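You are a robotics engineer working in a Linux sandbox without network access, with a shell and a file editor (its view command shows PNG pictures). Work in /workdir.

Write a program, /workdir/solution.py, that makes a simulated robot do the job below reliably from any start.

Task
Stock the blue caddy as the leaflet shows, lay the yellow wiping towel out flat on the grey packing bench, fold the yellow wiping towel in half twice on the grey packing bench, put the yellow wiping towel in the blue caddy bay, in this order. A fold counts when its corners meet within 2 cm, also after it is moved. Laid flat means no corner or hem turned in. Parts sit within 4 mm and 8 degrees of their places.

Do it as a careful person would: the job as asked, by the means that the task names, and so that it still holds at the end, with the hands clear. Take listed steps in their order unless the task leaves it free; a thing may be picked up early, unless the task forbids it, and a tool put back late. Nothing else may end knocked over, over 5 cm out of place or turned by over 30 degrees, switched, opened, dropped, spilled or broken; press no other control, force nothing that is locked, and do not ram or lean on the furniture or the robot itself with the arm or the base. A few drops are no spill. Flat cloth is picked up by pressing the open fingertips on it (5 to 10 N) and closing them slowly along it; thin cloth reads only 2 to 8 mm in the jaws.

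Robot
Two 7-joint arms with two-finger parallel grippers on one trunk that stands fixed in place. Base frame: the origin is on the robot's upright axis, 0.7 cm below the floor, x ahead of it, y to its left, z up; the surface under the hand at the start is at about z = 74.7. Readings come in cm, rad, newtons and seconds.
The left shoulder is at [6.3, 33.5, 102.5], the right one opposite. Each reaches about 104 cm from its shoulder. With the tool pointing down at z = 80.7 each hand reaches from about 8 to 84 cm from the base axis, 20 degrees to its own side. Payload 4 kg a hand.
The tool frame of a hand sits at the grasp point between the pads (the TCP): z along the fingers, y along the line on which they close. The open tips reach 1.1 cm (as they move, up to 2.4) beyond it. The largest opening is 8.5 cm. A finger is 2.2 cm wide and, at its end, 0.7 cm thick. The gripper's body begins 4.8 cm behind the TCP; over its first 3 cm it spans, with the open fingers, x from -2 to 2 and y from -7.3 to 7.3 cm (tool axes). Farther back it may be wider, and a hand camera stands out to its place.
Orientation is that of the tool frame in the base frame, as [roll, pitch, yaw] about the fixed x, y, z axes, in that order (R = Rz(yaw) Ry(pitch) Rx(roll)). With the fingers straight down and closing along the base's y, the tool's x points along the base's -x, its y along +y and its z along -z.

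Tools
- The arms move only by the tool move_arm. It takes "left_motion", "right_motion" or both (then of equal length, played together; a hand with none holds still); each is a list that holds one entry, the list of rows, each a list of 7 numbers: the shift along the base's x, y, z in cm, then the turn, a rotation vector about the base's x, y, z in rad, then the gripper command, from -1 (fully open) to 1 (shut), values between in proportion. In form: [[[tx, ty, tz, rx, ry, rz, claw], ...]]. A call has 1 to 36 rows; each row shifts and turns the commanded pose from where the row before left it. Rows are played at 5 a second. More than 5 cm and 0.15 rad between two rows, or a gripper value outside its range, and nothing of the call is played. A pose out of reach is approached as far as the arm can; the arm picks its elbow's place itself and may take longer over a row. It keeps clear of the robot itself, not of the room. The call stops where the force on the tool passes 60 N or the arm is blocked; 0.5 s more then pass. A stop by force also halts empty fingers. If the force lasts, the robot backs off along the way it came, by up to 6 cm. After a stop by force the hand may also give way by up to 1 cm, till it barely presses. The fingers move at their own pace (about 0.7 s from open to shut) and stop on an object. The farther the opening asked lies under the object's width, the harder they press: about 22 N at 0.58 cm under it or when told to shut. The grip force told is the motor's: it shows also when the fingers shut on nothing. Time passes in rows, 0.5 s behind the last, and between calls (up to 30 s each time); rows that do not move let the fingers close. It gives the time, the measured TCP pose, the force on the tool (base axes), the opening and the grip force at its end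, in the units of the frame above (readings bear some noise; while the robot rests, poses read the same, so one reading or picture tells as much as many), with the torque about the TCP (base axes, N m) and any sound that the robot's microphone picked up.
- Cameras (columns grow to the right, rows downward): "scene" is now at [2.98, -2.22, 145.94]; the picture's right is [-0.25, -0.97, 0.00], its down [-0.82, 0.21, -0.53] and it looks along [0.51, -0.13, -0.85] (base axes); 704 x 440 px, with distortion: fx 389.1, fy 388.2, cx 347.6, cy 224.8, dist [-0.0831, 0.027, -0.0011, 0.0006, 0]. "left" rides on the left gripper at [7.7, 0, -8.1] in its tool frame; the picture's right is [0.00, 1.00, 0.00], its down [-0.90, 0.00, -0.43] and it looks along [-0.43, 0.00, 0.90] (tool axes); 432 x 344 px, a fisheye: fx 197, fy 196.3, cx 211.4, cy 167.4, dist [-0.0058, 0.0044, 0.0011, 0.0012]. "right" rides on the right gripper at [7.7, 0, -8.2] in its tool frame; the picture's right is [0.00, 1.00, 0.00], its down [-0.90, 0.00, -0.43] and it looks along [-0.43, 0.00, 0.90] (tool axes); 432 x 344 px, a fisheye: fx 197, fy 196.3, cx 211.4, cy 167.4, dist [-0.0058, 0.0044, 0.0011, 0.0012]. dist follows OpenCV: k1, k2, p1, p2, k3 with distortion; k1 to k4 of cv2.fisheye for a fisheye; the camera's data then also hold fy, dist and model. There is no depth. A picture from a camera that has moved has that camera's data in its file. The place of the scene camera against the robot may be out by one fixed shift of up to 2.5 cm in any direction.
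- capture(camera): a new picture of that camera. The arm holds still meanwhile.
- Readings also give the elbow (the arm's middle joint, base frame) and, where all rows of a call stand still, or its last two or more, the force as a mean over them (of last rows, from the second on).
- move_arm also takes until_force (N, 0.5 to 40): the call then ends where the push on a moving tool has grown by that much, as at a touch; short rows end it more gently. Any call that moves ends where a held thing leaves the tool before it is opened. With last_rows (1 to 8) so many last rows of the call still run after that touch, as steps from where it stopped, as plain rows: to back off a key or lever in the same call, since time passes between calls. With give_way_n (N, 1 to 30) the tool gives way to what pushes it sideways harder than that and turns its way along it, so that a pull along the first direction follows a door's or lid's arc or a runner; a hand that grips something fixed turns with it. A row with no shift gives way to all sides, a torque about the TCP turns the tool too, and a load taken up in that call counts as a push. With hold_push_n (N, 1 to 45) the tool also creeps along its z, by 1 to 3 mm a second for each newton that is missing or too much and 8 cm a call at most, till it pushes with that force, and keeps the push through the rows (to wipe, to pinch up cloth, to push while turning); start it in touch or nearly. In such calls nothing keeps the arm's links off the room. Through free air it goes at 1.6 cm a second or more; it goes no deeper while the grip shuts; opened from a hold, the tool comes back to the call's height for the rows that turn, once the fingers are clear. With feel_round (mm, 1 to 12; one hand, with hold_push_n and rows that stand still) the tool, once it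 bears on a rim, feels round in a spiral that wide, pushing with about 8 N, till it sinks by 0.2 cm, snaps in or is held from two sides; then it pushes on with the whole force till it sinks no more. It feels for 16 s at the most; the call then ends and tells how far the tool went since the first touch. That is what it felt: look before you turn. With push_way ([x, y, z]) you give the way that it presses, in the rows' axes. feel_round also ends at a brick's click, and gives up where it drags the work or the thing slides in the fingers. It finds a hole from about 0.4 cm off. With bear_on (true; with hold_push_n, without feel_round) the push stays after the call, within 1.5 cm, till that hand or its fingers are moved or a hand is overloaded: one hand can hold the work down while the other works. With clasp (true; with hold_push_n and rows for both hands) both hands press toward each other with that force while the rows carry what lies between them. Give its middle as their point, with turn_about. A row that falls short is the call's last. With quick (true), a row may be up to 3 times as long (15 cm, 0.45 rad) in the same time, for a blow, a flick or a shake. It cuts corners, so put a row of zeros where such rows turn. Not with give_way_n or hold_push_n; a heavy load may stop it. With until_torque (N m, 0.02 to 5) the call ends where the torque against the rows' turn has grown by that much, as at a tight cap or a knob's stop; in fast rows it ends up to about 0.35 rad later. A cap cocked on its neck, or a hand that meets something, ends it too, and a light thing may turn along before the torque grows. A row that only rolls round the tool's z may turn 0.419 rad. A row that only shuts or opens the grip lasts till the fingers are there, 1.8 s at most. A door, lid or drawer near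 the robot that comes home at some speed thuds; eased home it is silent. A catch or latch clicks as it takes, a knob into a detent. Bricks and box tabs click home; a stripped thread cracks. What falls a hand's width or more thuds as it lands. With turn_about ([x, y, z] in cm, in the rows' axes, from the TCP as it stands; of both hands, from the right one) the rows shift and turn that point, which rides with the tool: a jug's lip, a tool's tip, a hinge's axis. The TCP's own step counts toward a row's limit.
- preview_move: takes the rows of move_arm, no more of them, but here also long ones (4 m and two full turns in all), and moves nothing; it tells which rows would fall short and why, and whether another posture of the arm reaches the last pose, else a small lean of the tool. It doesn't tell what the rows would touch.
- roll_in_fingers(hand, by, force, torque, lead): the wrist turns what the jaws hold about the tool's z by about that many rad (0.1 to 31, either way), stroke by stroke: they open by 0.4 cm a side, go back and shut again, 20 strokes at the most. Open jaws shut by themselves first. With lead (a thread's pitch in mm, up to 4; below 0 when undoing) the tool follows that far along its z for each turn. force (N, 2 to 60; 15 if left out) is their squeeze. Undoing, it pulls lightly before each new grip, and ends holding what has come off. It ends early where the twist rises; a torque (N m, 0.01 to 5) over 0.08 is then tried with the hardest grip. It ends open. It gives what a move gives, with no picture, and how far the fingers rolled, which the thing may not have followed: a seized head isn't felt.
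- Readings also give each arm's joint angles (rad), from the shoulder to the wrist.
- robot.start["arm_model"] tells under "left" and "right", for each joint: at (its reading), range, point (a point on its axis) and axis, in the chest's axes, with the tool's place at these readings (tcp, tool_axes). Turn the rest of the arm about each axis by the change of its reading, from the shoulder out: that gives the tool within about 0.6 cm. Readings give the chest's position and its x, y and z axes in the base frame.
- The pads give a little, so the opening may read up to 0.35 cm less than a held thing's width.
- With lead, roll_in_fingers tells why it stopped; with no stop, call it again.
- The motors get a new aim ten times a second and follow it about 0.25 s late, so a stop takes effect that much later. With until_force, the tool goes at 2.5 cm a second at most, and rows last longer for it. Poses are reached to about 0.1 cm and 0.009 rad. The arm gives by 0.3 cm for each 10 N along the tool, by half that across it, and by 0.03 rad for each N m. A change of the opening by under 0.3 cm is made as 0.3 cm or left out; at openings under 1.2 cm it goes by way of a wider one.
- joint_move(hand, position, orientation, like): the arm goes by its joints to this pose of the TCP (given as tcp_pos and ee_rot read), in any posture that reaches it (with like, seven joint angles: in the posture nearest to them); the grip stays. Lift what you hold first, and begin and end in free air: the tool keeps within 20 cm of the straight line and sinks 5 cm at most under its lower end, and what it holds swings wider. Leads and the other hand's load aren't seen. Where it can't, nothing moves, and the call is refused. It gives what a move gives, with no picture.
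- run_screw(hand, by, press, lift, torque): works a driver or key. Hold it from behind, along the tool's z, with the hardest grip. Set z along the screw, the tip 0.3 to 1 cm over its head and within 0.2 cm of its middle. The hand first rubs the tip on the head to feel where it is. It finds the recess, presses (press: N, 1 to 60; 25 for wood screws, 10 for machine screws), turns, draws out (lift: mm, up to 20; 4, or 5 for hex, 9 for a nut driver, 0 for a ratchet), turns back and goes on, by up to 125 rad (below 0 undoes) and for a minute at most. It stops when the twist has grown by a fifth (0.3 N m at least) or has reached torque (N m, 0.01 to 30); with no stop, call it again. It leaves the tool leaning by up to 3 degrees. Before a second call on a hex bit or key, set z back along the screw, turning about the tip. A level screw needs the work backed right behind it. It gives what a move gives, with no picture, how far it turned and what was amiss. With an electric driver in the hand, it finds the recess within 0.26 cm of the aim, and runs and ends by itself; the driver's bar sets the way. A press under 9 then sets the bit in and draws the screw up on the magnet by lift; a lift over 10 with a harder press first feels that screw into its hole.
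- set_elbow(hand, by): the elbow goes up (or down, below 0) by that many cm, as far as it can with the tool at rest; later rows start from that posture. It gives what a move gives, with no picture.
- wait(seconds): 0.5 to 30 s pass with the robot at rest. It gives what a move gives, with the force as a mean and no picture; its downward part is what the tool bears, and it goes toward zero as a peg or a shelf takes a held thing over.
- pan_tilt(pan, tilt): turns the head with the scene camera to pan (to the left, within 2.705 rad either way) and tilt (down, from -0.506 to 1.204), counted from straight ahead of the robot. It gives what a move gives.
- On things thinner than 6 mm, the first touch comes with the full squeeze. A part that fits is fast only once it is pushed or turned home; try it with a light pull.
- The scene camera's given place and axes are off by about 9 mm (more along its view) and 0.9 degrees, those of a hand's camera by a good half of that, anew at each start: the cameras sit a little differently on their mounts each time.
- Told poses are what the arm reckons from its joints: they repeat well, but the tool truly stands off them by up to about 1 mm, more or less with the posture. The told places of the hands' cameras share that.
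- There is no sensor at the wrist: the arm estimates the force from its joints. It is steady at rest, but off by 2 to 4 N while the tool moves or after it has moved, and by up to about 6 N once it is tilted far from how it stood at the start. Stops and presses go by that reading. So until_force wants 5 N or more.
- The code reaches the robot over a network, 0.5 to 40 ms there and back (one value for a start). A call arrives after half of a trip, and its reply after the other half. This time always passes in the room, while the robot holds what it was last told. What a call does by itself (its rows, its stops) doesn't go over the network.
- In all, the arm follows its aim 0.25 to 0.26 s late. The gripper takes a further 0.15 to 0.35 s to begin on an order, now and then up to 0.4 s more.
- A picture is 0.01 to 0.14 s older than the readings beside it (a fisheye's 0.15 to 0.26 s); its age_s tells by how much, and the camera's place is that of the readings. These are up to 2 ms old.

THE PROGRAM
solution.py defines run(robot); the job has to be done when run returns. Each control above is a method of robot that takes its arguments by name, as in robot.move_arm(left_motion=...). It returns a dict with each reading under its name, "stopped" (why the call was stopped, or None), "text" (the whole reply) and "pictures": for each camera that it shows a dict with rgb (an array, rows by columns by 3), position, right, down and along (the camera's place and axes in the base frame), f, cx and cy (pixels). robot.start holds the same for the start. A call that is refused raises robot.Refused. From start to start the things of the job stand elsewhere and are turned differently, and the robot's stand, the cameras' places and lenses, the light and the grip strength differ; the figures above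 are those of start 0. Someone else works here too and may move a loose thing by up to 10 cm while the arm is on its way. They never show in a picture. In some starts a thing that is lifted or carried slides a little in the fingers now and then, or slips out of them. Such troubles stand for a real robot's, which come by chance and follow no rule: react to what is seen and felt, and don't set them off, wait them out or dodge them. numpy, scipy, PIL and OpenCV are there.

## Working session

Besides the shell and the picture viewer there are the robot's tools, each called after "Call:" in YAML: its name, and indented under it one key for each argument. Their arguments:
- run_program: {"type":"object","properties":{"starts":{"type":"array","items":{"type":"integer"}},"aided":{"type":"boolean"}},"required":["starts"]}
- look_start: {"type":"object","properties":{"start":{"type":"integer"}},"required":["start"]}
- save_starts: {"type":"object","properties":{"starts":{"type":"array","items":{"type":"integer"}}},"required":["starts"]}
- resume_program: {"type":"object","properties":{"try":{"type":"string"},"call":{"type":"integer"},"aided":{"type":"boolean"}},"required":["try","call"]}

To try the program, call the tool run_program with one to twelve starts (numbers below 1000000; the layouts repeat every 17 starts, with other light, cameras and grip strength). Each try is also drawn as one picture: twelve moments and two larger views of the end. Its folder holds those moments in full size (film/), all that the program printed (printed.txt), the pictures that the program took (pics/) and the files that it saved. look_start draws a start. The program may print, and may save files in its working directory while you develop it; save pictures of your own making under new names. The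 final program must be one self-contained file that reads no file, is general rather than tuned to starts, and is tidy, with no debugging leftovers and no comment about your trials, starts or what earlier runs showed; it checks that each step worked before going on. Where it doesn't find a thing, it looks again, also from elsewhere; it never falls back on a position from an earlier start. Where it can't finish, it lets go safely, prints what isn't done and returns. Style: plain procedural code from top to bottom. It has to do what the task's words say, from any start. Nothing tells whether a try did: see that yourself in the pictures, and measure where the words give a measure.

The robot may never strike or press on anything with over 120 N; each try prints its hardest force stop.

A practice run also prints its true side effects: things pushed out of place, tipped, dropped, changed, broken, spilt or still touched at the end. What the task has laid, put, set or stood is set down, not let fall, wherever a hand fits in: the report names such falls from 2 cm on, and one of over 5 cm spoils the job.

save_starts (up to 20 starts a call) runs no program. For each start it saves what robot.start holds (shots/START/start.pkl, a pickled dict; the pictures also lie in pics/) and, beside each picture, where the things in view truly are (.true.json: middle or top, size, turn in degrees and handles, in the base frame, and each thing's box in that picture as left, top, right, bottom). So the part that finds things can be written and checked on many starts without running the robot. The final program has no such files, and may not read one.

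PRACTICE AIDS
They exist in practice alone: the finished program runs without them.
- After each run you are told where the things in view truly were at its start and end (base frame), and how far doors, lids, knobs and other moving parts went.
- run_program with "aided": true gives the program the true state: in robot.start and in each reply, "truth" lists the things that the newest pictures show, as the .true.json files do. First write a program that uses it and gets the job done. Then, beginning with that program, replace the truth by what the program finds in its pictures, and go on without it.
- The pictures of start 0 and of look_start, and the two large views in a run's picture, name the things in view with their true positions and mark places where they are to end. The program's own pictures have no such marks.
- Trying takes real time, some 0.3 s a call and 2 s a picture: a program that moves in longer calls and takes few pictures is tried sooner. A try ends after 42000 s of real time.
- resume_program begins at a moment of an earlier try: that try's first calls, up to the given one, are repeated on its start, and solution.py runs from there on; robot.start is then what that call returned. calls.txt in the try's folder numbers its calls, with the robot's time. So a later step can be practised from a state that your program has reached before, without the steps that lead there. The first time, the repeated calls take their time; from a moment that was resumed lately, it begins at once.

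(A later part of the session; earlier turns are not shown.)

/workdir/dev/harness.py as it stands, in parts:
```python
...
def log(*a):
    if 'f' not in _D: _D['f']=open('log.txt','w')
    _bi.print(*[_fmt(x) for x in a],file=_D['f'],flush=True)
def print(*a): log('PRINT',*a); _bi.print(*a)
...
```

```bash
cd /workdir && grep -v " pic " runs/069_start47/log.txt | awk '/>> fetch water/,/>> stock_part/' | grep -E "#[0-9]+ move_ t[0-9]+ r|NOTE|TROUBLE|>>|search_part water" | cut -c1-130 | head -40; grep -v " pic " runs/069_start30/log.txt | awk '/>> fold_second/,/RES b/' | cut -c1-220 | head -30
```

```text
>> fetch water bottle at call 55
#59 move_ t138 r [29.68 14.86 13.64] R(-132,-82,0) F [0 0 1] w 4.00 q3 -0.01 ey -28.59 
#61 move_ t141 r [31.94 17.45 13.29] R(-132,-82,0) F [1 0 1] w 4.00 q3 -0.03 ey -28.39 
!! NOTE 61 right hand out of reach, approached as far as the arm can: row 10 (row 10: joint 4 at its end (1 is at the shoulder); s
#62 move_ t142 r [31.94 17.45 13.33] R(-133,-82,-0) F [1 0 3] w 2.41 q3 -0.03 ey -28.37 
#63 move_ t146 r [30.37 15.76 13.44] R(-133,-81,0) F [ 2 2 -2] w 2.35 q3 0.01 ey -28.26 
!! TROUBLE in fetch a hand fell short
#64 move_ t150 r [30.59 16.02 13.32] R(-133,-83,0) F [2 0 0] w 2.35 q3 0.01 ey -28.10 {until_force:6}
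#65 move_ t151 r [30.59 16.03 13.34] R(-132,-82,-0) F [2 0 0] w 3.92 q3 0.01 ey -28.11 
#66 move_ t153 r [28.57 13.85 13.78] R(-133,-82,-0) F [1 1 0] w 3.92 q3 0.00 ey -28.56 
#67 move_ t154 r [28.54 13.72 21.11] R(-133,-82,0) F [2 0 0] w 3.92 q3 0.00 ey -29.54 
#68 move_ t155 r [28.57 13.78 20.94] R(-133,-82,0) F [1 0 1] w 8.53 q3 0.00 ey -29.46 
>> survey (water bottle) at call 69
= search_part water bottle -> ([32.09 17.39 -0.26] [-0.01 -0.01 1. ] 0.56 0.05) [1.0s]
= search_part water bottle -> ([-28.25 8.59 2.64] [ 1. 0.01 -0.02] 0.16 0.07) [7.0s]
= search_part water bottle -> ([-28.22 8.59 2.62] [ 1. 0.01 -0.02] 0.15 0.07) [1.1s]
>> fetch water bottle at call 87
#91 move_ t227 r [28.49 13.53 13.43] R(-133,-82,0) F [1 0 1] w 4.03 q3 0.01 ey -28.55 
#93 move_ t230 r [31.24 16.44 12.83] R(-132,-82,0) F [1 0 1] w 4.03 q3 0.01 ey -28.14 
#94 move_ t232 r [31.27 16.46 13.21] R(-132,-82,-0) F [0 1 3] w 2.35 q3 -0.00 ey -28.21 
#95 move_ t235 r [29.7 14.71 13.3 ] R(-132,-81,0) F [ 3 0 -1] w 2.35 q3 -0.01 ey -28.73 
!! TROUBLE in fetch a hand fell short
#96 move_ t239 r [29.99 14.99 13.22] R(-132,-83,-0) F [2 1 3] w 2.35 q3 -0.01 ey -28.53 {until_force:6}
#97 move_ t240 r [29.91 14.97 13.25] R(-132,-82,0) F [2 2 2] w 4.00 q3 -0.01 ey -28.58 
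#98 move_ t242 r [27.94 12.75 13.62] R(-132,-82,0) F [3 1 1] w 4.00 q3 -0.01 ey -29.09 
#99 move_ t242 r [27.91 12.77 20.99] R(-132,-82,0) F [3 0 2] w 4.00 q3 -0.01 ey -30.20 
#100 move_ t244 r [27.94 12.8 20.96] R(-132,-82,0) F [2 0 2] w 8.53 q3 -0.01 ey -30.12 
>> survey (water bottle) at call 101
= search_part water bottle -> ([30.64 15.38 0.07] [-0. -0. 1.] 0.56 0.04) [0.8s]
= search_part water bottle -> ([15.32 -5.27 5.8 ] [-0.92 -0.26 -0.28] 0.17 0.08) [5.4s]
= search_part water bottle -> ([15.29 -8.74 2.52] [-0.96 0.24 0.14] 0.19 0.08) [1.0s]
>> fetch water bottle at call 119
#123 move_ t311 r [27.04 11.53 13.75] R(-133,-82,0) F [1 1 1] w 4.00 q3 0.01 ey -29.13 
#125 move_ t314 r [29.83 14.41 13.16] R(-133,-82,-0) F [1 1 1] w 4.00 q3 0.00 ey -28.56 
#126 move_ t316 r [29.81 14.43 13.29] R(-133,-82,-0) F [0 1 3] w 2.35 q3 0.00 ey -28.54 
#127 move_ t319 r [28.44 12.98 15.93] R(-132,-82,0) F [ 2 0 -2] w 2.35 q3 -0.00 ey -29.26 
#128 move_ t326 r [-8.03 -6.13 15.69] R(-133,-82,-0) F [ 1 -1 0] w 2.35 q3 -0.09 ey -26.06 
#129 move_ t328 r [-8.01 -6.12 13.79] R(-133,-82,-0) F [1 0 1] w 2.35 q3 -0.08 ey -24.75 {until_force:6}
#130 move_ t330 r [-8. -6.11 13.8 ] R(-133,-82,-0) F [1 0 2] w 4.00 q3 -0.08 ey -24.75 
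#131 move_ t331 r [-10.1 -8.3 14.12] R(-133,-82,-0) F [ 3 -1 1] w 4.00 q3 -0.10 ey -24.21 
>> fold_second at call 432
= plan_pinch -> {left:R(-90,8,0) right:R(90,8,0)} [1.0s]
#433 move_ t962 l [-6.52 9.98 30.08] R(-210,-9,-7) F [-1 -2 2] w 5.84 q3 0.13 ey 2.60 r [ 1.43 -42.49 34.05] R(-157,-0,0) F [0 0 0] w 5.84 q3 -0.00 ey -54.36 
#434 joint t969 l [-15.56 -24.23 16.59] R(-90,8,0) F [0 1 2] w 5.84 q3 1.13 ey -25.66 
#435 joint t975 r [-15.51 -36.89 16.46] R(90,8,-0) F [1 0 0] w 5.84 q3 0.75 ey -50.67 
#437 move_ t977 l [-15.62 -24.21 5.43] R(-90,8,-0) F [ 0 -1 4] w 5.84 q3 1.06 ey -27.56 r [-15.49 -36.9 5.55] R(90,8,0) F [0 0 1] w 5.84 q3 0.46 ey -42.24 
#438 move_ t980 l [-15.56 -24.2 2.71] R(-90,8,0) F [-1 0 5] w 5.84 q3 1.05 ey -27.98 {until_force:6}
#439 move_ t984 r [-15.49 -36.91 2.63] R(90,8,0) F [ 0 -1 3] w 5.88 q3 0.29 ey -41.69 {until_force:6}
#440 move_ t987 l [-14.79 -24.17 2.77] R(-90,8,0) F [-1 0 8] w 4.36 q3 1.04 ey -27.59 r [-14.83 -36.94 2.8 ] R(90,8,0) F [-1 -1 9] w 4.36 q3 0.32 ey -41.53 {hold_push_n:8}
#441 move_ t990 l [-14.27 -24.16 2.97] R(-90,8,1) F [-2 1 10] w 2.88 q3 1.04 ey -27.28 r [-14.13 -36.94 2.98] R(-270,8,0) F [-1 -1 9] w 2.88 q3 0.35 ey -41.30 {hold_push_n:8}
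#442 move_ t993 l [-13.63 -24.24 3.07] R(-90,8,0) F [-4 1 9] w 1.60 q3 1.04 ey -26.81 r [-13.37 -36.87 3.07] R(90,8,0) F [-2 2 7] w 1.60 q3 0.37 ey -41.20 {hold_push_n:8}
#443 move_ t995 l [-12.86 -24.26 3.1 ] R(-90,8,0) F [-5 -1 9] w 1.24 q3 1.03 ey -26.29 r [-12.62 -36.91 3.09] R(-270,8,0) F [-4 2 9] w 1.12 q3 0.38 ey -41.16 {hold_push_n:8}
#444 move_ t996 l [-12.86 -24.26 3.1 ] R(-90,8,0) F [-5 -1 8] w 1.24 q3 1.03 ey -26.29 r [-12.62 -36.91 3.09] R(-270,8,0) F [-4 2 9] w 1.12 q3 0.38 ey -41.16 
RES pinch l 1.24 r 1.12
#445 move_ t1003 l [ 8.96 -23.89 4.7 ] R(-88,16,28) F [-4 -2 5] w 1.12 q3 0.95 ey -18.03 r [ 10.11 -36.81 4.92] R(90,8,-0) F [1 4 2] w 1.08 q3 0.57 ey -39.07 
#446 move_ t1008 l [ 15.81 -23.43 7.05] R(-84,22,46) F [-1 0 2] w 7.00 q3 0.82 ey -17.31 r [ 18.01 -36.99 4.53] R(90,8,-0) F [ 0 -1 0] w 7.00 q3 0.57 ey -39.75 
#447 move_ t1010 l [ 12. -21.21 19.17] R(-79,36,35) F [0 0 1] w 7.00 q3 0.78 ey -11.20 r [ 17.91 -37.8 19.61] R(90,8,0) F [0 0 0] w 7.00 q3 0.64 ey -42.23 
= fold_second -> None [1.3s]
#448 move_ t1011 r [ 17.94 -37.79 20.96] R(90,8,0) F [0 0 0] w 7.00 q3 0.64 ey -42.45 
#449 move_ t1015 r [ 1.49 -42.46 34. ] R(-156,0,0) F [ 0 1 -1] w 7.00 q3 0.31 ey -51.90 
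#450 joint t1019 l [ -5.78 -27.95 24.99] R(-190,-15,-0) F [ 0 -1 2] w 7.00 q3 1.10 ey -23.29 
#452 move_ t1022 l [-6.58 9.94 30.11] R(-210,-9,-7) F [-1 -1 1] w 7.00 q3 1.04 ey -3.61 
= caddy True [-0.09 -0.01 0.01]
TW see 113 (16.3 -22.1 0.4) (16.8 -21.8 1.0) (18.2 -22.2 1.5) (15.8 -22.5 3.4) open 0.27 top 3.4 GAP 2.5
QUAD 277.15 (0.0 -38.0) (16.7 -38.7) (18.3 -22.5) (0.7 -21.4)
#454 move_ t1024 l [-6.57 9.92 30.12] R(-209,-9,-7) F [-1 -1 1] w 8.48 q3 1.05 ey -3.61 
#455 joint t1029 l [ 13.19 -25.17 10.84] R(-147,-27,32) F [-1 0 1] w 8.48 q3 1.13 ey -21.13 
#457 move_ t1031 l [ 13.2 -25.15 21. ] R(-147,-27,33) F [-1 -1 1] w 8.48 q3 1.16 ey -18.19 
CLOSE 114
RES b114 est2.1 x(0.5 2.0 -0.4) y(0.3 -0.1 -0.4) z(3.4) GAP 2.5
```

```bash
cd /workdir && grep -E "^(>> (trail|spread|turn_over|fold|stow|unfold)|PRINT|RES (pinch|not)|TW see|!! NOTE)" runs/069_start47/log.txt | awk '/>> stow/{f=1} f' | cut -c1-150 | grep -v "left the tool" | head -70
```

```text
>> stow at call 560
RES pinch r 0.75
TW see 130 (4.8 -3.5 2.9) (4.8 -7.2 2.0) (3.8 -9.1 1.4) (2.9 -9.0 0.9) open 0.28 top 4.6 GAP 5.9
PRINT towel: it does not lie evenly folded in the bay; beginning anew
>> unfold at call 582
>> turn_over at call 582
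RES pinch l 0.67
TW see 133 (-16.0 -32.2 2.8) (-18.2 -32.3 0.4) (12.0 -36.0 0.4) (16.0 -31.4 0.4) open 0.38 top 3.8 GAP 6.1
>> spread at call 601
RES pinch l 1.33 r 0.41
TW see 136 (-19.8 -18.2 0.8) (-9.2 -20.3 0.4) (-16.7 -40.9 0.4) (5.2 -36.0 1.8) open 0.39 top 4.1 
>> trail at call 635
RES pinch r 0.67
TW see 139 (-8.7 -44.6 3.5) (-5.5 -41.5 0.4) (9.0 -26.0 0.4) (-10.2 -29.0 0.4) open 0.32 top 9.5 
TW see 140 (-0.2 -35.1 3.6) (-3.2 -36.6 2.2) (7.6 -24.4 0.4) (-11.0 -28.0 0.4) open 0.21 top 7.6 
>> trail at call 657
RES pinch r 0.67
TW see 143 (16.5 -23.5 0.4) (4.4 -29.7 0.4) (-13.4 -52.7 2.2) (-4.6 -44.6 0.4) open 0.48 top 8.8 
RES pinch l 0.41
TW see 145 (-19.0 -11.2 1.6) (8.2 -29.8 0.6) (-9.9 -56.7 1.0) (1.5 -34.5 2.0) open 0.60 top 3.4 
RES pinch l 0.43
TW see 147 (-18.3 -18.6 0.6) (12.9 -11.3 0.4) (21.9 -42.4 0.8) (-4.9 -49.1 0.4) open 0.87 top 2.9 
>> spread at call 713
RES pinch l 0.61 r 0.61
TW see 150 (-18.3 -12.8 0.6) (14.4 -12.0 0.9) (14.9 -45.5 0.6) (-17.0 -44.2 0.4) open 0.99 top 1.3 
>> spread at call 741
RES pinch l 0.43 r 0.49
TW see 153 (-17.8 -12.7 0.6) (14.7 -12.4 0.8) (15.7 -45.7 0.6) (-17.2 -46.3 0.4) open 0.97 top 0.9 
>> fold_first at call 769
RES pinch l 0.49 r 0.61
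TW see 156 (-18.5 -20.8 1.1) (15.3 -20.9 1.1) (14.8 -21.1 0.4) (-18.8 -21.8 0.7) open 0.52 top 1.9 GAP 1.0
>> fold_second at call 790
RES pinch l 1.16 r 0.93
TW see 159 (15.6 -19.6 2.0) (15.2 -20.1 1.0) (14.8 -20.3 0.4) (13.6 -21.2 3.6) open 0.27 top 4.1 GAP 2.6
!! NOTE 826 left hand out of reach, approached as far as the arm can: row 1
TW see 162 (15.2 -18.7 1.9) (14.6 -19.2 1.0) (14.3 -19.5 0.4) (13.0 -20.0 3.2) open 0.27 top 3.7 GAP 2.6
TW see 165 (16.8 -17.7 1.8) (16.2 -18.3 1.0) (15.9 -18.4 0.4) (13.2 -17.8 3.2) open 0.27 top 3.5 GAP 3.6
TW see 168 (21.5 -19.7 1.8) (20.7 -19.9 1.0) (20.4 -20.0 0.4) (18.4 -18.4 3.2) open 0.28 top 3.9 GAP 3.4
TW see 171 (21.9 -19.9 1.8) (21.2 -20.1 1.0) (20.8 -20.2 0.4) (19.0 -18.3 2.6) open 0.28 top 3.7 GAP 3.4
PRINT towel: its second fold is not even; beginning anew
>> unfold at call 896
>> turn_over at call 896
RES pinch l 0.81
TW see 175 (-22.7 -25.0 0.4) (8.7 -13.9 2.7) (7.6 -13.9 0.4) (-24.0 -25.2 -0.9) open 0.42 top 4.0 GAP 1.3
>> spread at call 916
>> trail at call 916
RES pinch r 0.61
TW see 178 (-13.1 -44.4 0.4) (5.2 -24.9 1.0) (6.6 -24.8 0.4) (-12.6 -40.9 0.4) open 0.41 top 9.5 GAP 3.5
TW see 179 (-4.6 -31.7 3.4) (5.2 -24.9 1.0) (6.7 -24.7 0.4) (-4.5 -38.8 1.0) open 0.27 top 5.7 
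>> trail at call 937
RES pinch r 0.12
PRINT towel: the right hand did not get the towel; looking again
TW see 182 (-4.4 -30.8 3.4) (3.3 -22.9 1.0) (4.7 -22.7 0.4) (-3.5 -38.1 1.7) open 0.26 top 5.9 
>> spread at call 956
>> trail at call 956
RES pinch r 0.96
PRINT towel: the right hand did not get the towel; looking again
TW see 185 (-4.3 -30.7 3.4) (3.1 -22.7 1.0) (4.4 -22.3 0.4) (-3.3 -38.1 1.7) open 0.26 top 5.9 
>> spread at call 983
>> trail at call 983
RES pinch r 0.87
PRINT towel: the right hand did not get the towel; looking again
TW see 188 (-4.3 -30.8 3.4) (3.0 -22.5 1.0) (4.1 -21.9 0.4) (-3.2 -38.1 1.6) open 0.26 top 5.9 
>> spread at call 1006
>> trail at call 1006
RES pinch r 0.96
PRINT towel: the right hand did not get the towel; looking again
TW see 191 (-4.3 -30.8 3.4) (2.7 -22.2 1.0) (3.7 -21.5 0.4) (-3.2 -38.0 1.6) open 0.26 top 5.8 
>> spread at call 1031
>> trail at call 1031
```

```bash
cd /workdir && cat > dev/e41.py <<'E'
import glob,re,numpy as np
rows=[]
for f in sorted(glob.glob('runs/0[5-9]*/log.txt')):
    L=open(f).read().split('\n'); 
    for i,l in enumerate(L):
        if l.startswith(' = fold_second'):
            mv=[x for x in L[i-6:i] if ' move_ ' in x][-3:]
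            t=[[int(m.split(',')[2]) for m in re.findall(r'R\(([^)]*)\)',x)] for x in mv[:2]]
            b=next((x for x in L[i:i+30] if re.match(r'RES b\d+ est',x)),None)
            f1=next((x for x in L[i::-1] if x.startswith('RES f1')),'')
            if b and int(f[5:8])>=58: rows.append((t[0][0],f[5:8]+'_'+f.split('start')[1][:-8],t,f1[7:],re.sub(r'RES b\d+ ','',b)))
for r in sorted(rows): print(*r[1:])
E
python3 dev/e41.py | tr -d '[],' | cut -c1-130
```

```text
(no output)
```

```bash
cd /workdir && sed -i "s/l.startswith(' = fold_second')/l.strip().startswith('= fold_second')/" dev/e41.py && python3 dev/e41.py | tr -d '[],' | cut -c1-130
```

```text
058_104 0 0 2 0 far (0.5 0.3) near (0.3 0.5) est1.5 x(0.5 0.5 -0.9) y(0.3 0.7 0.3) z(2.2) GAP 1.5
058_106 0 0 2 0 far (-0.1 0.7) near (0.1 0.4) est1.6 x(0.0 0.3 -1.1) y(0.6 0.5 0.5) z(2.3) GAP 1.4
058_112 0 -34 0 -51 far (-0.3 0.7) near (0.0 0.2) est1.6 x(-0.3 -0.1 -1.5) y(0.8 0.9 0.8) z(2.2) GAP 1.7
058_112 0 -33 0 -51 far (0.3 0.6) near (0.5 0.0) est1.8 x(0.1 -0.4 -1.4) y(0.6 0.7 0.5) z(2.3) GAP 1.6
060_116 0 0 0 0 far (0.5 0.5) near (0.3 0.3) est1.7 x(0.4 1.0 -0.3) y(0.7 0.4 -0.6) z(2.1) GAP 1.6
060_117 0 0 4 0 far (0.4 0.6) near (0.4 0.8) est1.5 x(0.3 0.1 -1.0) y(0.5 0.7 -0.0) z(2.5) GAP 1.5
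060_117 0 0 6 0 far (0.1 0.4) near (0.1 0.4) est1.4 x(0.1 0.2 -1.0) y(0.4 0.5 0.3) z(2.1) GAP 1.3
060_118 0 0 0 0 far (0.3 0.6) near (0.2 0.6) est3.3 x(0.3 0.8 -1.5) y(0.6 0.5 -0.4) z(3.7) GAP 2.5
060_118 0 0 0 0 far (0.4 0.5) near (0.7 0.8) est2.2 x(0.4 1.0 -1.0) y(0.5 0.3 -0.4) z(3.0) GAP 2.1
060_119 0 0 0 0 far (0.4 0.7) near (0.3 0.5) est1.1 x(0.3 0.3 -0.5) y(0.6 0.8 0.5) z(2.0) GAP 0.9
060_121 0 0 2 0 far (0.3 0.5) near (0.3 0.5) est1.6 x(0.2 0.4 -0.6) y(0.6 0.7 -0.3) z(2.3) GAP 1.4
060_122 0 0 2 0 far (0.5 0.5) near (0.7 0.5) est1.9 x(0.5 1.0 -0.8) y(0.5 0.0 -0.2) z(2.9) GAP 1.8
060_123 0 0 0 0 far (0.4 0.7) near (0.3 0.9) est1.8 x(0.3 0.5 -0.9) y(0.7 1.3 0.7) z(2.3) GAP 1.5
060_125 0 0 0 -2 far (0.4 0.5) near (0.3 0.6) est1.6 x(0.4 0.8 -0.4) y(0.5 0.6 -0.1) z(2.2) GAP 1.4
060_126 0 0 0 0 far (0.4 0.2) near (0.6 0.2) est1.5 x(0.4 0.3 -0.9) y(0.2 1.1 -0.2) z(2.3) GAP 1.8
060_127 0 0 4 0 far (0.9 0.3) near (0.3 0.5) est1.4 x(0.6 0.7 -0.4) y(0.5 0.6 -0.1) z(2.1) GAP 1.3
061_128 0 0 0 0 far (0.6 0.6) near (0.3 0.4) est1.4 x(0.6 1.0 0.0) y(0.7 0.9 0.3) z(2.0) GAP 1.3
061_129 0 -31 0 -49 far (0.2 0.5) near (0.3 0.2) est0.0 x(0.1 0.6 0.2) y(0.5 0.2 -0.5) z(2.3) GAP 1.0
061_130 0 0 0 9 far (0.7 1.0) near (0.5 0.2) est1.6 x(0.8 0.9 -0.4) y(1.0 1.1 1.0) z(2.1) GAP 1.5
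061_132 0 0 0 -10 far (0.5 0.7) near (0.4 0.1) est1.1 x(0.4 0.8 -0.2) y(0.7 0.4 0.4) z(2.1) GAP 1.0
061_133 0 0 0 -10 far (0.4 0.8) near (0.4 0.6) est1.6 x(0.3 0.7 -0.6) y(0.9 0.7 -0.0) z(2.1) GAP 1.5
061_133 0 0 0 7 far (1.4 3.5) near (1.0 3.7) est3.0 x(1.6 1.0 0.4) y(3.3 3.8 1.6) z(4.9) GAP 3.9
061_135 0 0 0 0 far (0.8 1.1) near (0.7 0.2) est3.4 x(0.8 0.9 -1.2) y(1.0 1.1 0.4) z(3.7) GAP 2.2
061_135 0 0 0 0 far (1.4 0.4) near (1.1 1.3) est1.5 x(1.4 1.5 0.3) y(0.4 0.7 0.1) z(2.5) GAP 1.7
061_136 0 0 0 0 far (0.8 2.0) near (0.8 1.6) est2.6 x(0.6 1.4 -0.4) y(2.0 1.5 -0.0) z(2.7) GAP 2.4
061_137 0 0 0 0 far (1.4 0.5) near (1.4 1.3) est1.6 x(1.3 0.8 0.0) y(0.4 0.7 -0.3) z(2.8) GAP 1.4
061_139 0 0 2 0 far (0.9 1.0) near (0.8 0.7) est1.8 x(0.9 0.8 -0.7) y(0.9 0.8 0.7) z(2.9) GAP 1.6
063_138 0 0 4 0 far (0.8 0.3) near (0.8 1.0) est1.7 x(0.8 1.2 -0.3) y(0.3 0.2 -0.3) z(2.2) GAP 1.6
063_140 0 0 2 0 far (0.2 0.6) near (0.1 0.4) est1.8 x(0.3 0.8 -0.8) y(0.6 0.8 0.5) z(2.2) GAP 1.6
063_141 0 6 -4 27 far (0.4 1.0) near (0.7 0.4) est1.9 x(0.4 0.9 -0.8) y(1.0 1.3 1.0) z(2.1) GAP 1.7
063_141 0 11 -4 34 far (0.1 1.1) near (0.0 0.2) est1.9 x(0.0 1.0 -0.7) y(1.0 1.1 0.9) z(2.0) GAP 1.7
063_142 0 0 0 -2 far (0.5 0.5) near (0.1 0.5) est1.7 x(0.5 1.1 -0.5) y(0.5 0.7 0.7) z(2.2) GAP 1.6
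063_143 0 0 0 0 far (0.7 0.7) near (0.8 0.3) est0.0 x(0.7 1.1 -1.4) y(0.7 0.5 -0.3) z(3.8) GAP 2.6
063_144 0 0 0 0 far (0.5 0.6) near (0.3 0.4) est2.8 x(0.5 0.9 -1.2) y(0.6 0.9 0.1) z(3.6) GAP 2.2
063_144 0 0 0 0 far (0.8 0.7) near (0.2 0.6) est1.3 x(0.6 0.6 -0.5) y(0.8 1.0 0.4) z(2.1) GAP 1.2
063_145 0 0 6 0 far (0.5 0.8) near (0.1 0.3) est5.3 x(0.5 0.8 -7.3) y(0.8 0.5 -0.3) z(3.8) GAP 8.1
063_146 0 -31 0 -49 far (0.4 0.9) near (0.2 0.3) est1.7 x(0.3 0.9 -0.5) y(0.9 1.5 0.7) z(2.3) GAP 1.7
063_146 0 -31 0 -49 far (0.9 0.6) near (0.7 1.1) est2.8 x(0.9 1.4 -0.9) y(0.6 0.6 0.2) z(3.1) GAP 2.4
063_146 0 -29 0 -47 far (0.8 0.2) near (0.8 0.7) est2.6 x(0.9 1.6 -0.8) y(0.3 -0.5 -0.1) z(2.9) GAP 2.4
063_147 0 0 0 5 far (0.5 0.7) near (0.5 0.5) est1.8 x(0.4 1.1 -0.5) y(0.6 0.9 0.3) z(2.2) GAP 1.7
063_148 0 0 0 20 far (0.6 0.6) near (0.3 0.3) est1.9 x(0.7 1.3 -0.3) y(0.7 1.4 0.7) z(2.2) GAP 1.9
063_150 0 0 0 -7 far (0.4 0.8) near (0.2 0.2) est1.8 x(0.3 0.8 -0.7) y(0.9 0.7 0.5) z(2.2) GAP 1.6
068_163 0 -33 0 -51 far (-0.1 0.8) near (0.1 0.4) est1.5 x(0.0 0.7 -0.4) y(1.0 0.8 0.6) z(2.2) GAP 1.2
068_164 0 0 0 7 far (0.5 0.9) near (0.3 0.5) est1.7 x(0.4 0.8 -0.4) y(0.9 1.3 0.3) z(2.3) GAP 1.5
068_165 0 0 0 -5 far (0.2 0.6) near (0.4 0.2) est1.4 x(0.2 0.5 -0.8) y(0.6 0.3 -0.2) z(2.1) GAP 1.4
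068_165 0 0 0 -5 far (1.0 0.3) near (0.6 0.5) est1.7 x(0.8 0.8 -0.6) y(0.4 -0.1 -0.2) z(2.2) GAP 1.6
068_167 0 0 0 -8 far (0.1 0.3) near (0.2 0.3) est1.5 x(0.2 0.6 -0.6) y(0.2 0.1 -0.2) z(2.1) GAP 1.3
068_168 4 0 16 0 far (0.4 0.6) near (0.6 0.8) est1.6 x(0.4 1.4 0.0) y(0.7 0.5 -0.2) z(2.3) GAP 1.6
061_134 6 0 16 0 far (0.6 0.6) near (0.7 1.0) est2.0 x(0.7 0.8 -1.3) y(0.6 1.1 0.3) z(3.6) GAP 2.2
069_149 26 0 45 0 far (0.5 0.5) near (0.6 0.7) est2.7 x(0.5 2.1 0.7) y(0.5 -0.7 -1.7) z(2.0) GAP 2.2
069_47 26 0 45 0 far (0.5 0.2) near (0.3 0.9) est2.3 x(0.3 0.8 -1.2) y(0.2 0.8 -0.8) z(3.6) GAP 2.6
069_47 27 0 44 0 far (0.5 0.6) near (0.4 0.6) est2.0 x(0.5 0.9 -1.1) y(0.6 1.1 0.1) z(2.3) GAP 2.1
069_149 28 0 47 0 far (1.1 0.6) near (1.0 1.5) est1.5 x(1.1 2.3 0.5) y(0.6 1.0 1.2) z(1.7) GAP 2.5
069_30 28 0 46 0 far (0.6 0.2) near (0.4 0.4) est2.1 x(0.5 2.0 -0.4) y(0.3 -0.1 -0.4) z(3.4) GAP 2.5
069_64 28 0 47 0 far (0.7 0.9) near (1.0 1.8) est2.1 x(0.9 1.8 -0.1) y(0.8 1.5 0.3) z(2.1) GAP 2.3
```

```bash
cd /workdir && cat > dev/e42.py <<'E'
import glob,re,numpy as np,sys
rows=[]
num=lambda s:np.array(list(map(float,re.findall(r'-?\d+\.\d',s))))
for f in sorted(glob.glob('runs/0[6-9]*/log.txt')):
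    if int(f[5:8])<int(sys.argv[1]): continue
    L=open(f).read().split('\n'); 
    for i,l in enumerate(L):
        if l.strip().startswith('= stow'):
            j=next(k for k in range(i,0,-1) if L[k].startswith('RES pinch'))
            b=next((x for x in L[i::-1] if re.match(r'RES b\d+ est',x)),None)
            B=next((x for x in L[i:i+30] if re.match(r'RES B\d+ est',x)),None)
            if not b: continue
            mv=[x for x in L[j:i] if 'move_' in x]
            w=re.search(r' w (\S+)',mv[0])[1]; R=re.search(r'R\([^)]*\)',L[j-1])[0]; R2=re.search(r'R\([^)]*\)',mv[0])[0]
            b=num(b); d=(num(B)-b) if B else b*np.nan
            rows.append((float(L[j].split()[-1]),L[j].split()[-2],w,f[5:8]+'_'+f.split('start')[1][:-8],R,R2,'dx %.1f %.1f %.1f dy %.1f %.1f %.1f gap %.1f>%.1f'%(*d[1:7],b[-1],b[-1]+d[-1])))
for r in sorted(rows): print(*r)
E
python3 dev/e42.py 60
```

```text
0.56 l 0.41 060_118 R(85,-0,0) R(36,0,0) dx -0.3 -0.8 -2.6 dy 0.2 0.5 1.0 gap 1.8>3.6
0.66 l 0.62 061_139 R(-268,-0,-0) R(27,0,-0) dx nan nan nan dy nan nan nan gap 1.6>nan
0.68 l 0.64 063_146 R(-269,-0,-0) R(37,0,0) dx -0.4 -0.7 -1.5 dy 0.1 0.2 0.5 gap 1.7>2.3
0.75 r 0.49 069_47 R(-92,-0,-0) R(-148,0,0) dx nan nan nan dy nan nan nan gap 1.8>nan
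0.79 l 0.76 068_164 R(-269,0,0) R(37,0,-0) dx -0.3 -0.2 -0.8 dy 0.2 -0.1 0.5 gap 1.5>1.7
0.8 l 0.72 068_165 R(-269,-1,0) R(32,0,-1) dx -0.6 -0.3 -2.7 dy 0.3 0.4 1.3 gap 1.6>3.9
0.8 l 0.76 060_116 R(-269,-0,0) R(31,-0,-0) dx -0.1 -0.3 -0.4 dy 0.0 -0.1 0.5 gap 1.6>1.5
0.81 l 0.69 060_117 R(89,-1,0) R(31,0,0) dx 0.1 -2.1 -3.5 dy 0.3 0.6 1.5 gap 1.5>5.0
0.81 l 0.72 063_145 R(88,-0,0) R(37,0,0) dx -0.1 0.0 -0.9 dy -0.3 -0.3 -0.6 gap 1.2>2.1
0.83 l 0.80 060_126 R(89,0,-0) R(31,-0,-0) dx -0.1 0.1 -0.4 dy 0.0 -0.4 0.3 gap 1.8>1.8
0.84 l 0.72 068_165 R(-269,-1,0) R(31,0,-0) dx 0.0 0.1 -0.8 dy 0.0 -0.2 -0.2 gap 1.4>2.3
0.84 l 0.81 061_132 R(-87,0,-0) R(-148,-0,0) dx nan nan nan dy nan nan nan gap 1.0>nan
0.86 l 0.76 061_134 R(86,-0,-0) R(37,0,0) dx nan nan nan dy nan nan nan gap 2.0>nan
0.87 l 0.69 060_117 R(-268,0,0) R(38,-0,-0) dx nan nan nan dy nan nan nan gap 1.3>nan
0.87 l 0.81 060_119 R(-268,-0,0) R(27,1,-0) dx -0.3 0.0 -0.7 dy 0.1 -0.1 0.0 gap 0.9>1.5
0.87 l 0.81 061_133 R(-269,-0,-0) R(31,-0,0) dx nan nan nan dy nan nan nan gap 1.5>nan
0.87 l 0.81 061_136 R(68,-0,0) R(45,0,-0) dx nan nan nan dy nan nan nan gap 2.1>nan
0.88 l 0.76 063_143 R(-267,-0,-0) R(31,0,-0) dx -0.3 -0.3 -0.3 dy -0.1 -0.3 -0.1 gap 2.6>2.5
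0.88 l 0.77 061_128 R(-268,-0,-0) R(38,0,0) dx nan nan nan dy nan nan nan gap 1.3>nan
0.88 l 0.79 060_121 R(-268,-0,0) R(31,0,0) dx 0.1 0.4 -0.1 dy -0.1 -0.3 0.2 gap 1.4>1.6
0.88 l 0.80 068_168 R(-266,-2,-2) R(27,1,0) dx 0.0 -0.3 -0.6 dy -0.1 -0.4 0.0 gap 1.6>1.7
0.88 l 0.81 063_138 R(-268,0,-0) R(37,-1,0) dx -0.9 -1.3 -2.2 dy -0.1 0.1 1.1 gap 1.6>2.6
0.88 r 0.81 069_149 R(-84,-0,1) R(-144,-0,-0) dx -1.0 -0.7 -0.6 dy -0.3 -0.1 0.0 gap 2.5>1.8
0.89 l 0.79 063_150 R(-267,-0,-0) R(38,-0,-0) dx 0.0 0.0 -0.3 dy -0.1 -0.3 -0.2 gap 1.6>1.7
0.89 l 0.81 060_123 R(-268,-0,0) R(32,0,-0) dx 0.0 0.0 -0.3 dy 0.0 -0.1 -0.1 gap 1.5>1.7
0.91 l 0.80 068_167 R(-268,-0,-0) R(38,0,0) dx 0.0 0.2 -0.1 dy 0.0 -0.3 -0.6 gap 1.3>1.6
0.91 l 0.84 060_125 R(90,-0,-0) R(37,0,0) dx -0.1 0.1 -0.5 dy 0.0 -0.2 0.1 gap 1.4>1.8
0.92 l 0.80 061_135 R(90,-0,-0) R(31,0,0) dx nan nan nan dy nan nan nan gap 1.7>nan
0.92 l 0.87 063_147 R(-268,-0,-0) R(38,-0,0) dx -0.5 -0.9 -1.6 dy 0.0 -0.1 1.2 gap 1.7>2.5
0.93 l 0.81 060_127 R(-269,-0,-0) R(38,-0,0) dx 0.0 0.1 -0.3 dy -0.2 -0.7 -0.6 gap 1.3>1.7
0.95 l 0.84 063_142 R(89,-0,-0) R(31,0,-0) dx -0.2 -0.3 -0.4 dy 0.0 -0.2 -0.4 gap 1.6>1.6
0.96 l 0.83 061_137 R(89,-0,-0) R(30,0,-0) dx nan nan nan dy nan nan nan gap 1.4>nan
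0.97 l 0.90 060_122 R(85,-0,0) R(35,0,0) dx -0.1 -0.1 -0.4 dy 0.2 0.2 0.3 gap 1.6>1.9
0.97 r 0.88 069_64 R(-105,-1,0) R(-119,1,0) dx -0.5 -1.3 -1.3 dy 0.2 0.4 0.1 gap 2.4>2.0
1.01 l 0.87 063_144 R(-266,-1,-0) R(32,0,-0) dx -0.1 0.1 -0.2 dy -0.2 -0.6 -0.4 gap 1.2>1.5
1.02 l 0.90 063_140 R(89,-0,-0) R(37,0,0) dx 0.1 -0.1 0.0 dy -0.1 -0.5 -0.8 gap 1.6>1.7
1.04 l 0.88 061_129 R(-265,-0,-0) R(38,0,0) dx nan nan nan dy nan nan nan gap 1.0>nan
1.05 l 0.88 061_130 R(-268,-0,0) R(37,0,-0) dx nan nan nan dy nan nan nan gap 1.5>nan
1.06 l 0.87 068_163 R(-268,-1,-0) R(44,0,0) dx 0.2 -0.1 -0.4 dy -0.4 -0.6 -0.8 gap 1.2>1.5
1.08 l 0.92 063_148 R(-263,-0,0) R(39,-0,0) dx -0.7 -0.8 -1.3 dy -0.2 -0.4 0.3 gap 1.9>2.0
1.15 l 0.89 063_141 R(-268,0,0) R(38,0,0) dx -0.3 -0.3 -2.0 dy 0.1 -0.1 0.4 gap 1.6>3.3
1.16 r 0.92 069_30 R(-109,-0,-0) R(-129,1,0) dx -0.3 -0.9 -0.9 dy -0.1 0.1 -0.7 gap 2.2>2.2
```

```bash
cd /workdir; grep -v " pic " runs/068_start165/log.txt | awk '/>> stow/,/= stow/' | cut -c1-110 | head -14; cat dev/cl.py | head -30
```

```text
>> stow at call 383
= plan_pinch -> {left:R(90,-0,0)} [0.1s]
= plan_pinch -> {left:R(90,-0,0)} [0.1s]
#384 move_ t874 l [ 12.94 -24.32 21.06] R(-135,0,-0) F [ 1 -1 1] w 5.83 q3 0.58 ey -14.93 
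#385 move_ t879 l [ 0.05 -29.02 16.43] R(-267,0,0) F [1 0 1] w 5.83 q3 0.01 ey -10.21 
#387 move_ t881 l [ -0.06 -28.98 5.34] R(-268,-0,-0) F [0 0 0] w 5.83 q3 0.03 ey -13.57 
#388 move_ t884 l [ 0. -29.04 3.26] R(-268,-0,-0) F [0 0 6] w 5.83 q3 0.02 ey -14.25 {until_force:6}
#389 move_ t887 l [ 0.81 -29. 3.34] R(-268,-0,-0) F [0 1 7] w 4.48 q3 0.02 ey -14.12 {hold_push_n:8}
#390 move_ t889 l [ 1.32 -29. 3.58] R(-268,-0,0) F [-2 2 10] w 2.83 q3 0.02 ey -14.01 {hold_push_n:8}
#391 move_ t892 l [ 2.05 -29.12 3.89] R(-268,-0,0) F [-4 -1 8] w 1.44 q3 0.01 ey -13.83 {hold_push_n:8}
#392 move_ t895 l [ 2.89 -28.98 3.91] R(-269,-1,0) F [-4 -2 8] w 0.80 q3 0.01 ey -13.58 {hold_push_n:8}
#393 move_ t896 l [ 2.89 -28.98 3.91] R(-269,-1,0) F [-4 -2 9] w 0.80 q3 0.01 ey -13.58 
RES pinch l 0.80
#394 move_ t903 l [-11.41 -21.82 4.27] R(32,0,-1) F [ 1 -2 2] w 0.72 q3 -0.29 ey -6.85 
# python3 dev/cl.py RUN:n,n ... : raw crops round the true open corner, true corners marked
exec(open('/workdir/dev/off.py').read())
W=int(os.environ.get('W',380)); ims=[]
for a in sys.argv[1:]:
    r,ns=a.split(':')
    for n in ns.split(','):
        v=load(r,int(n)); raw=np.clip(v['rgb'][:,:,::-1]*150,0,255).astype('u1'); t=v['truth'].get('yellow wiping towel')
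        c=to_bench(t['own_corners']); c=c[np.argsort(c[:,2])]; m=c.mean(0); d=length(camera_pose(v)[0]-m); Z=197*float(os.environ.get('Z',11))/d
        u,w=project(v,m); k=W/Z; M=np.array([[k,0,W/2-k*u],[0,k,W/2-k*w]])
        im=cv2.warpAffine(raw,M,(W,W),flags=cv2.INTER_CUBIC); cv2.putText(im,r[:3]+'/'+r.split('start')[-1]+':'+n+' d%.0f'%d,(3,14),0,.45,(0,0,255),1)
        for i,q in enumerate(project(v,c)): cv2.circle(im,tuple(int(x) for x in M@[*q,1]),2,[(255,0,0),(0,160,0),(0,0,255),(255,0,255)][i],-1)
        ims.append(im)
mont(ims,min(len(ims),int(os.environ.get('C',4))))
```

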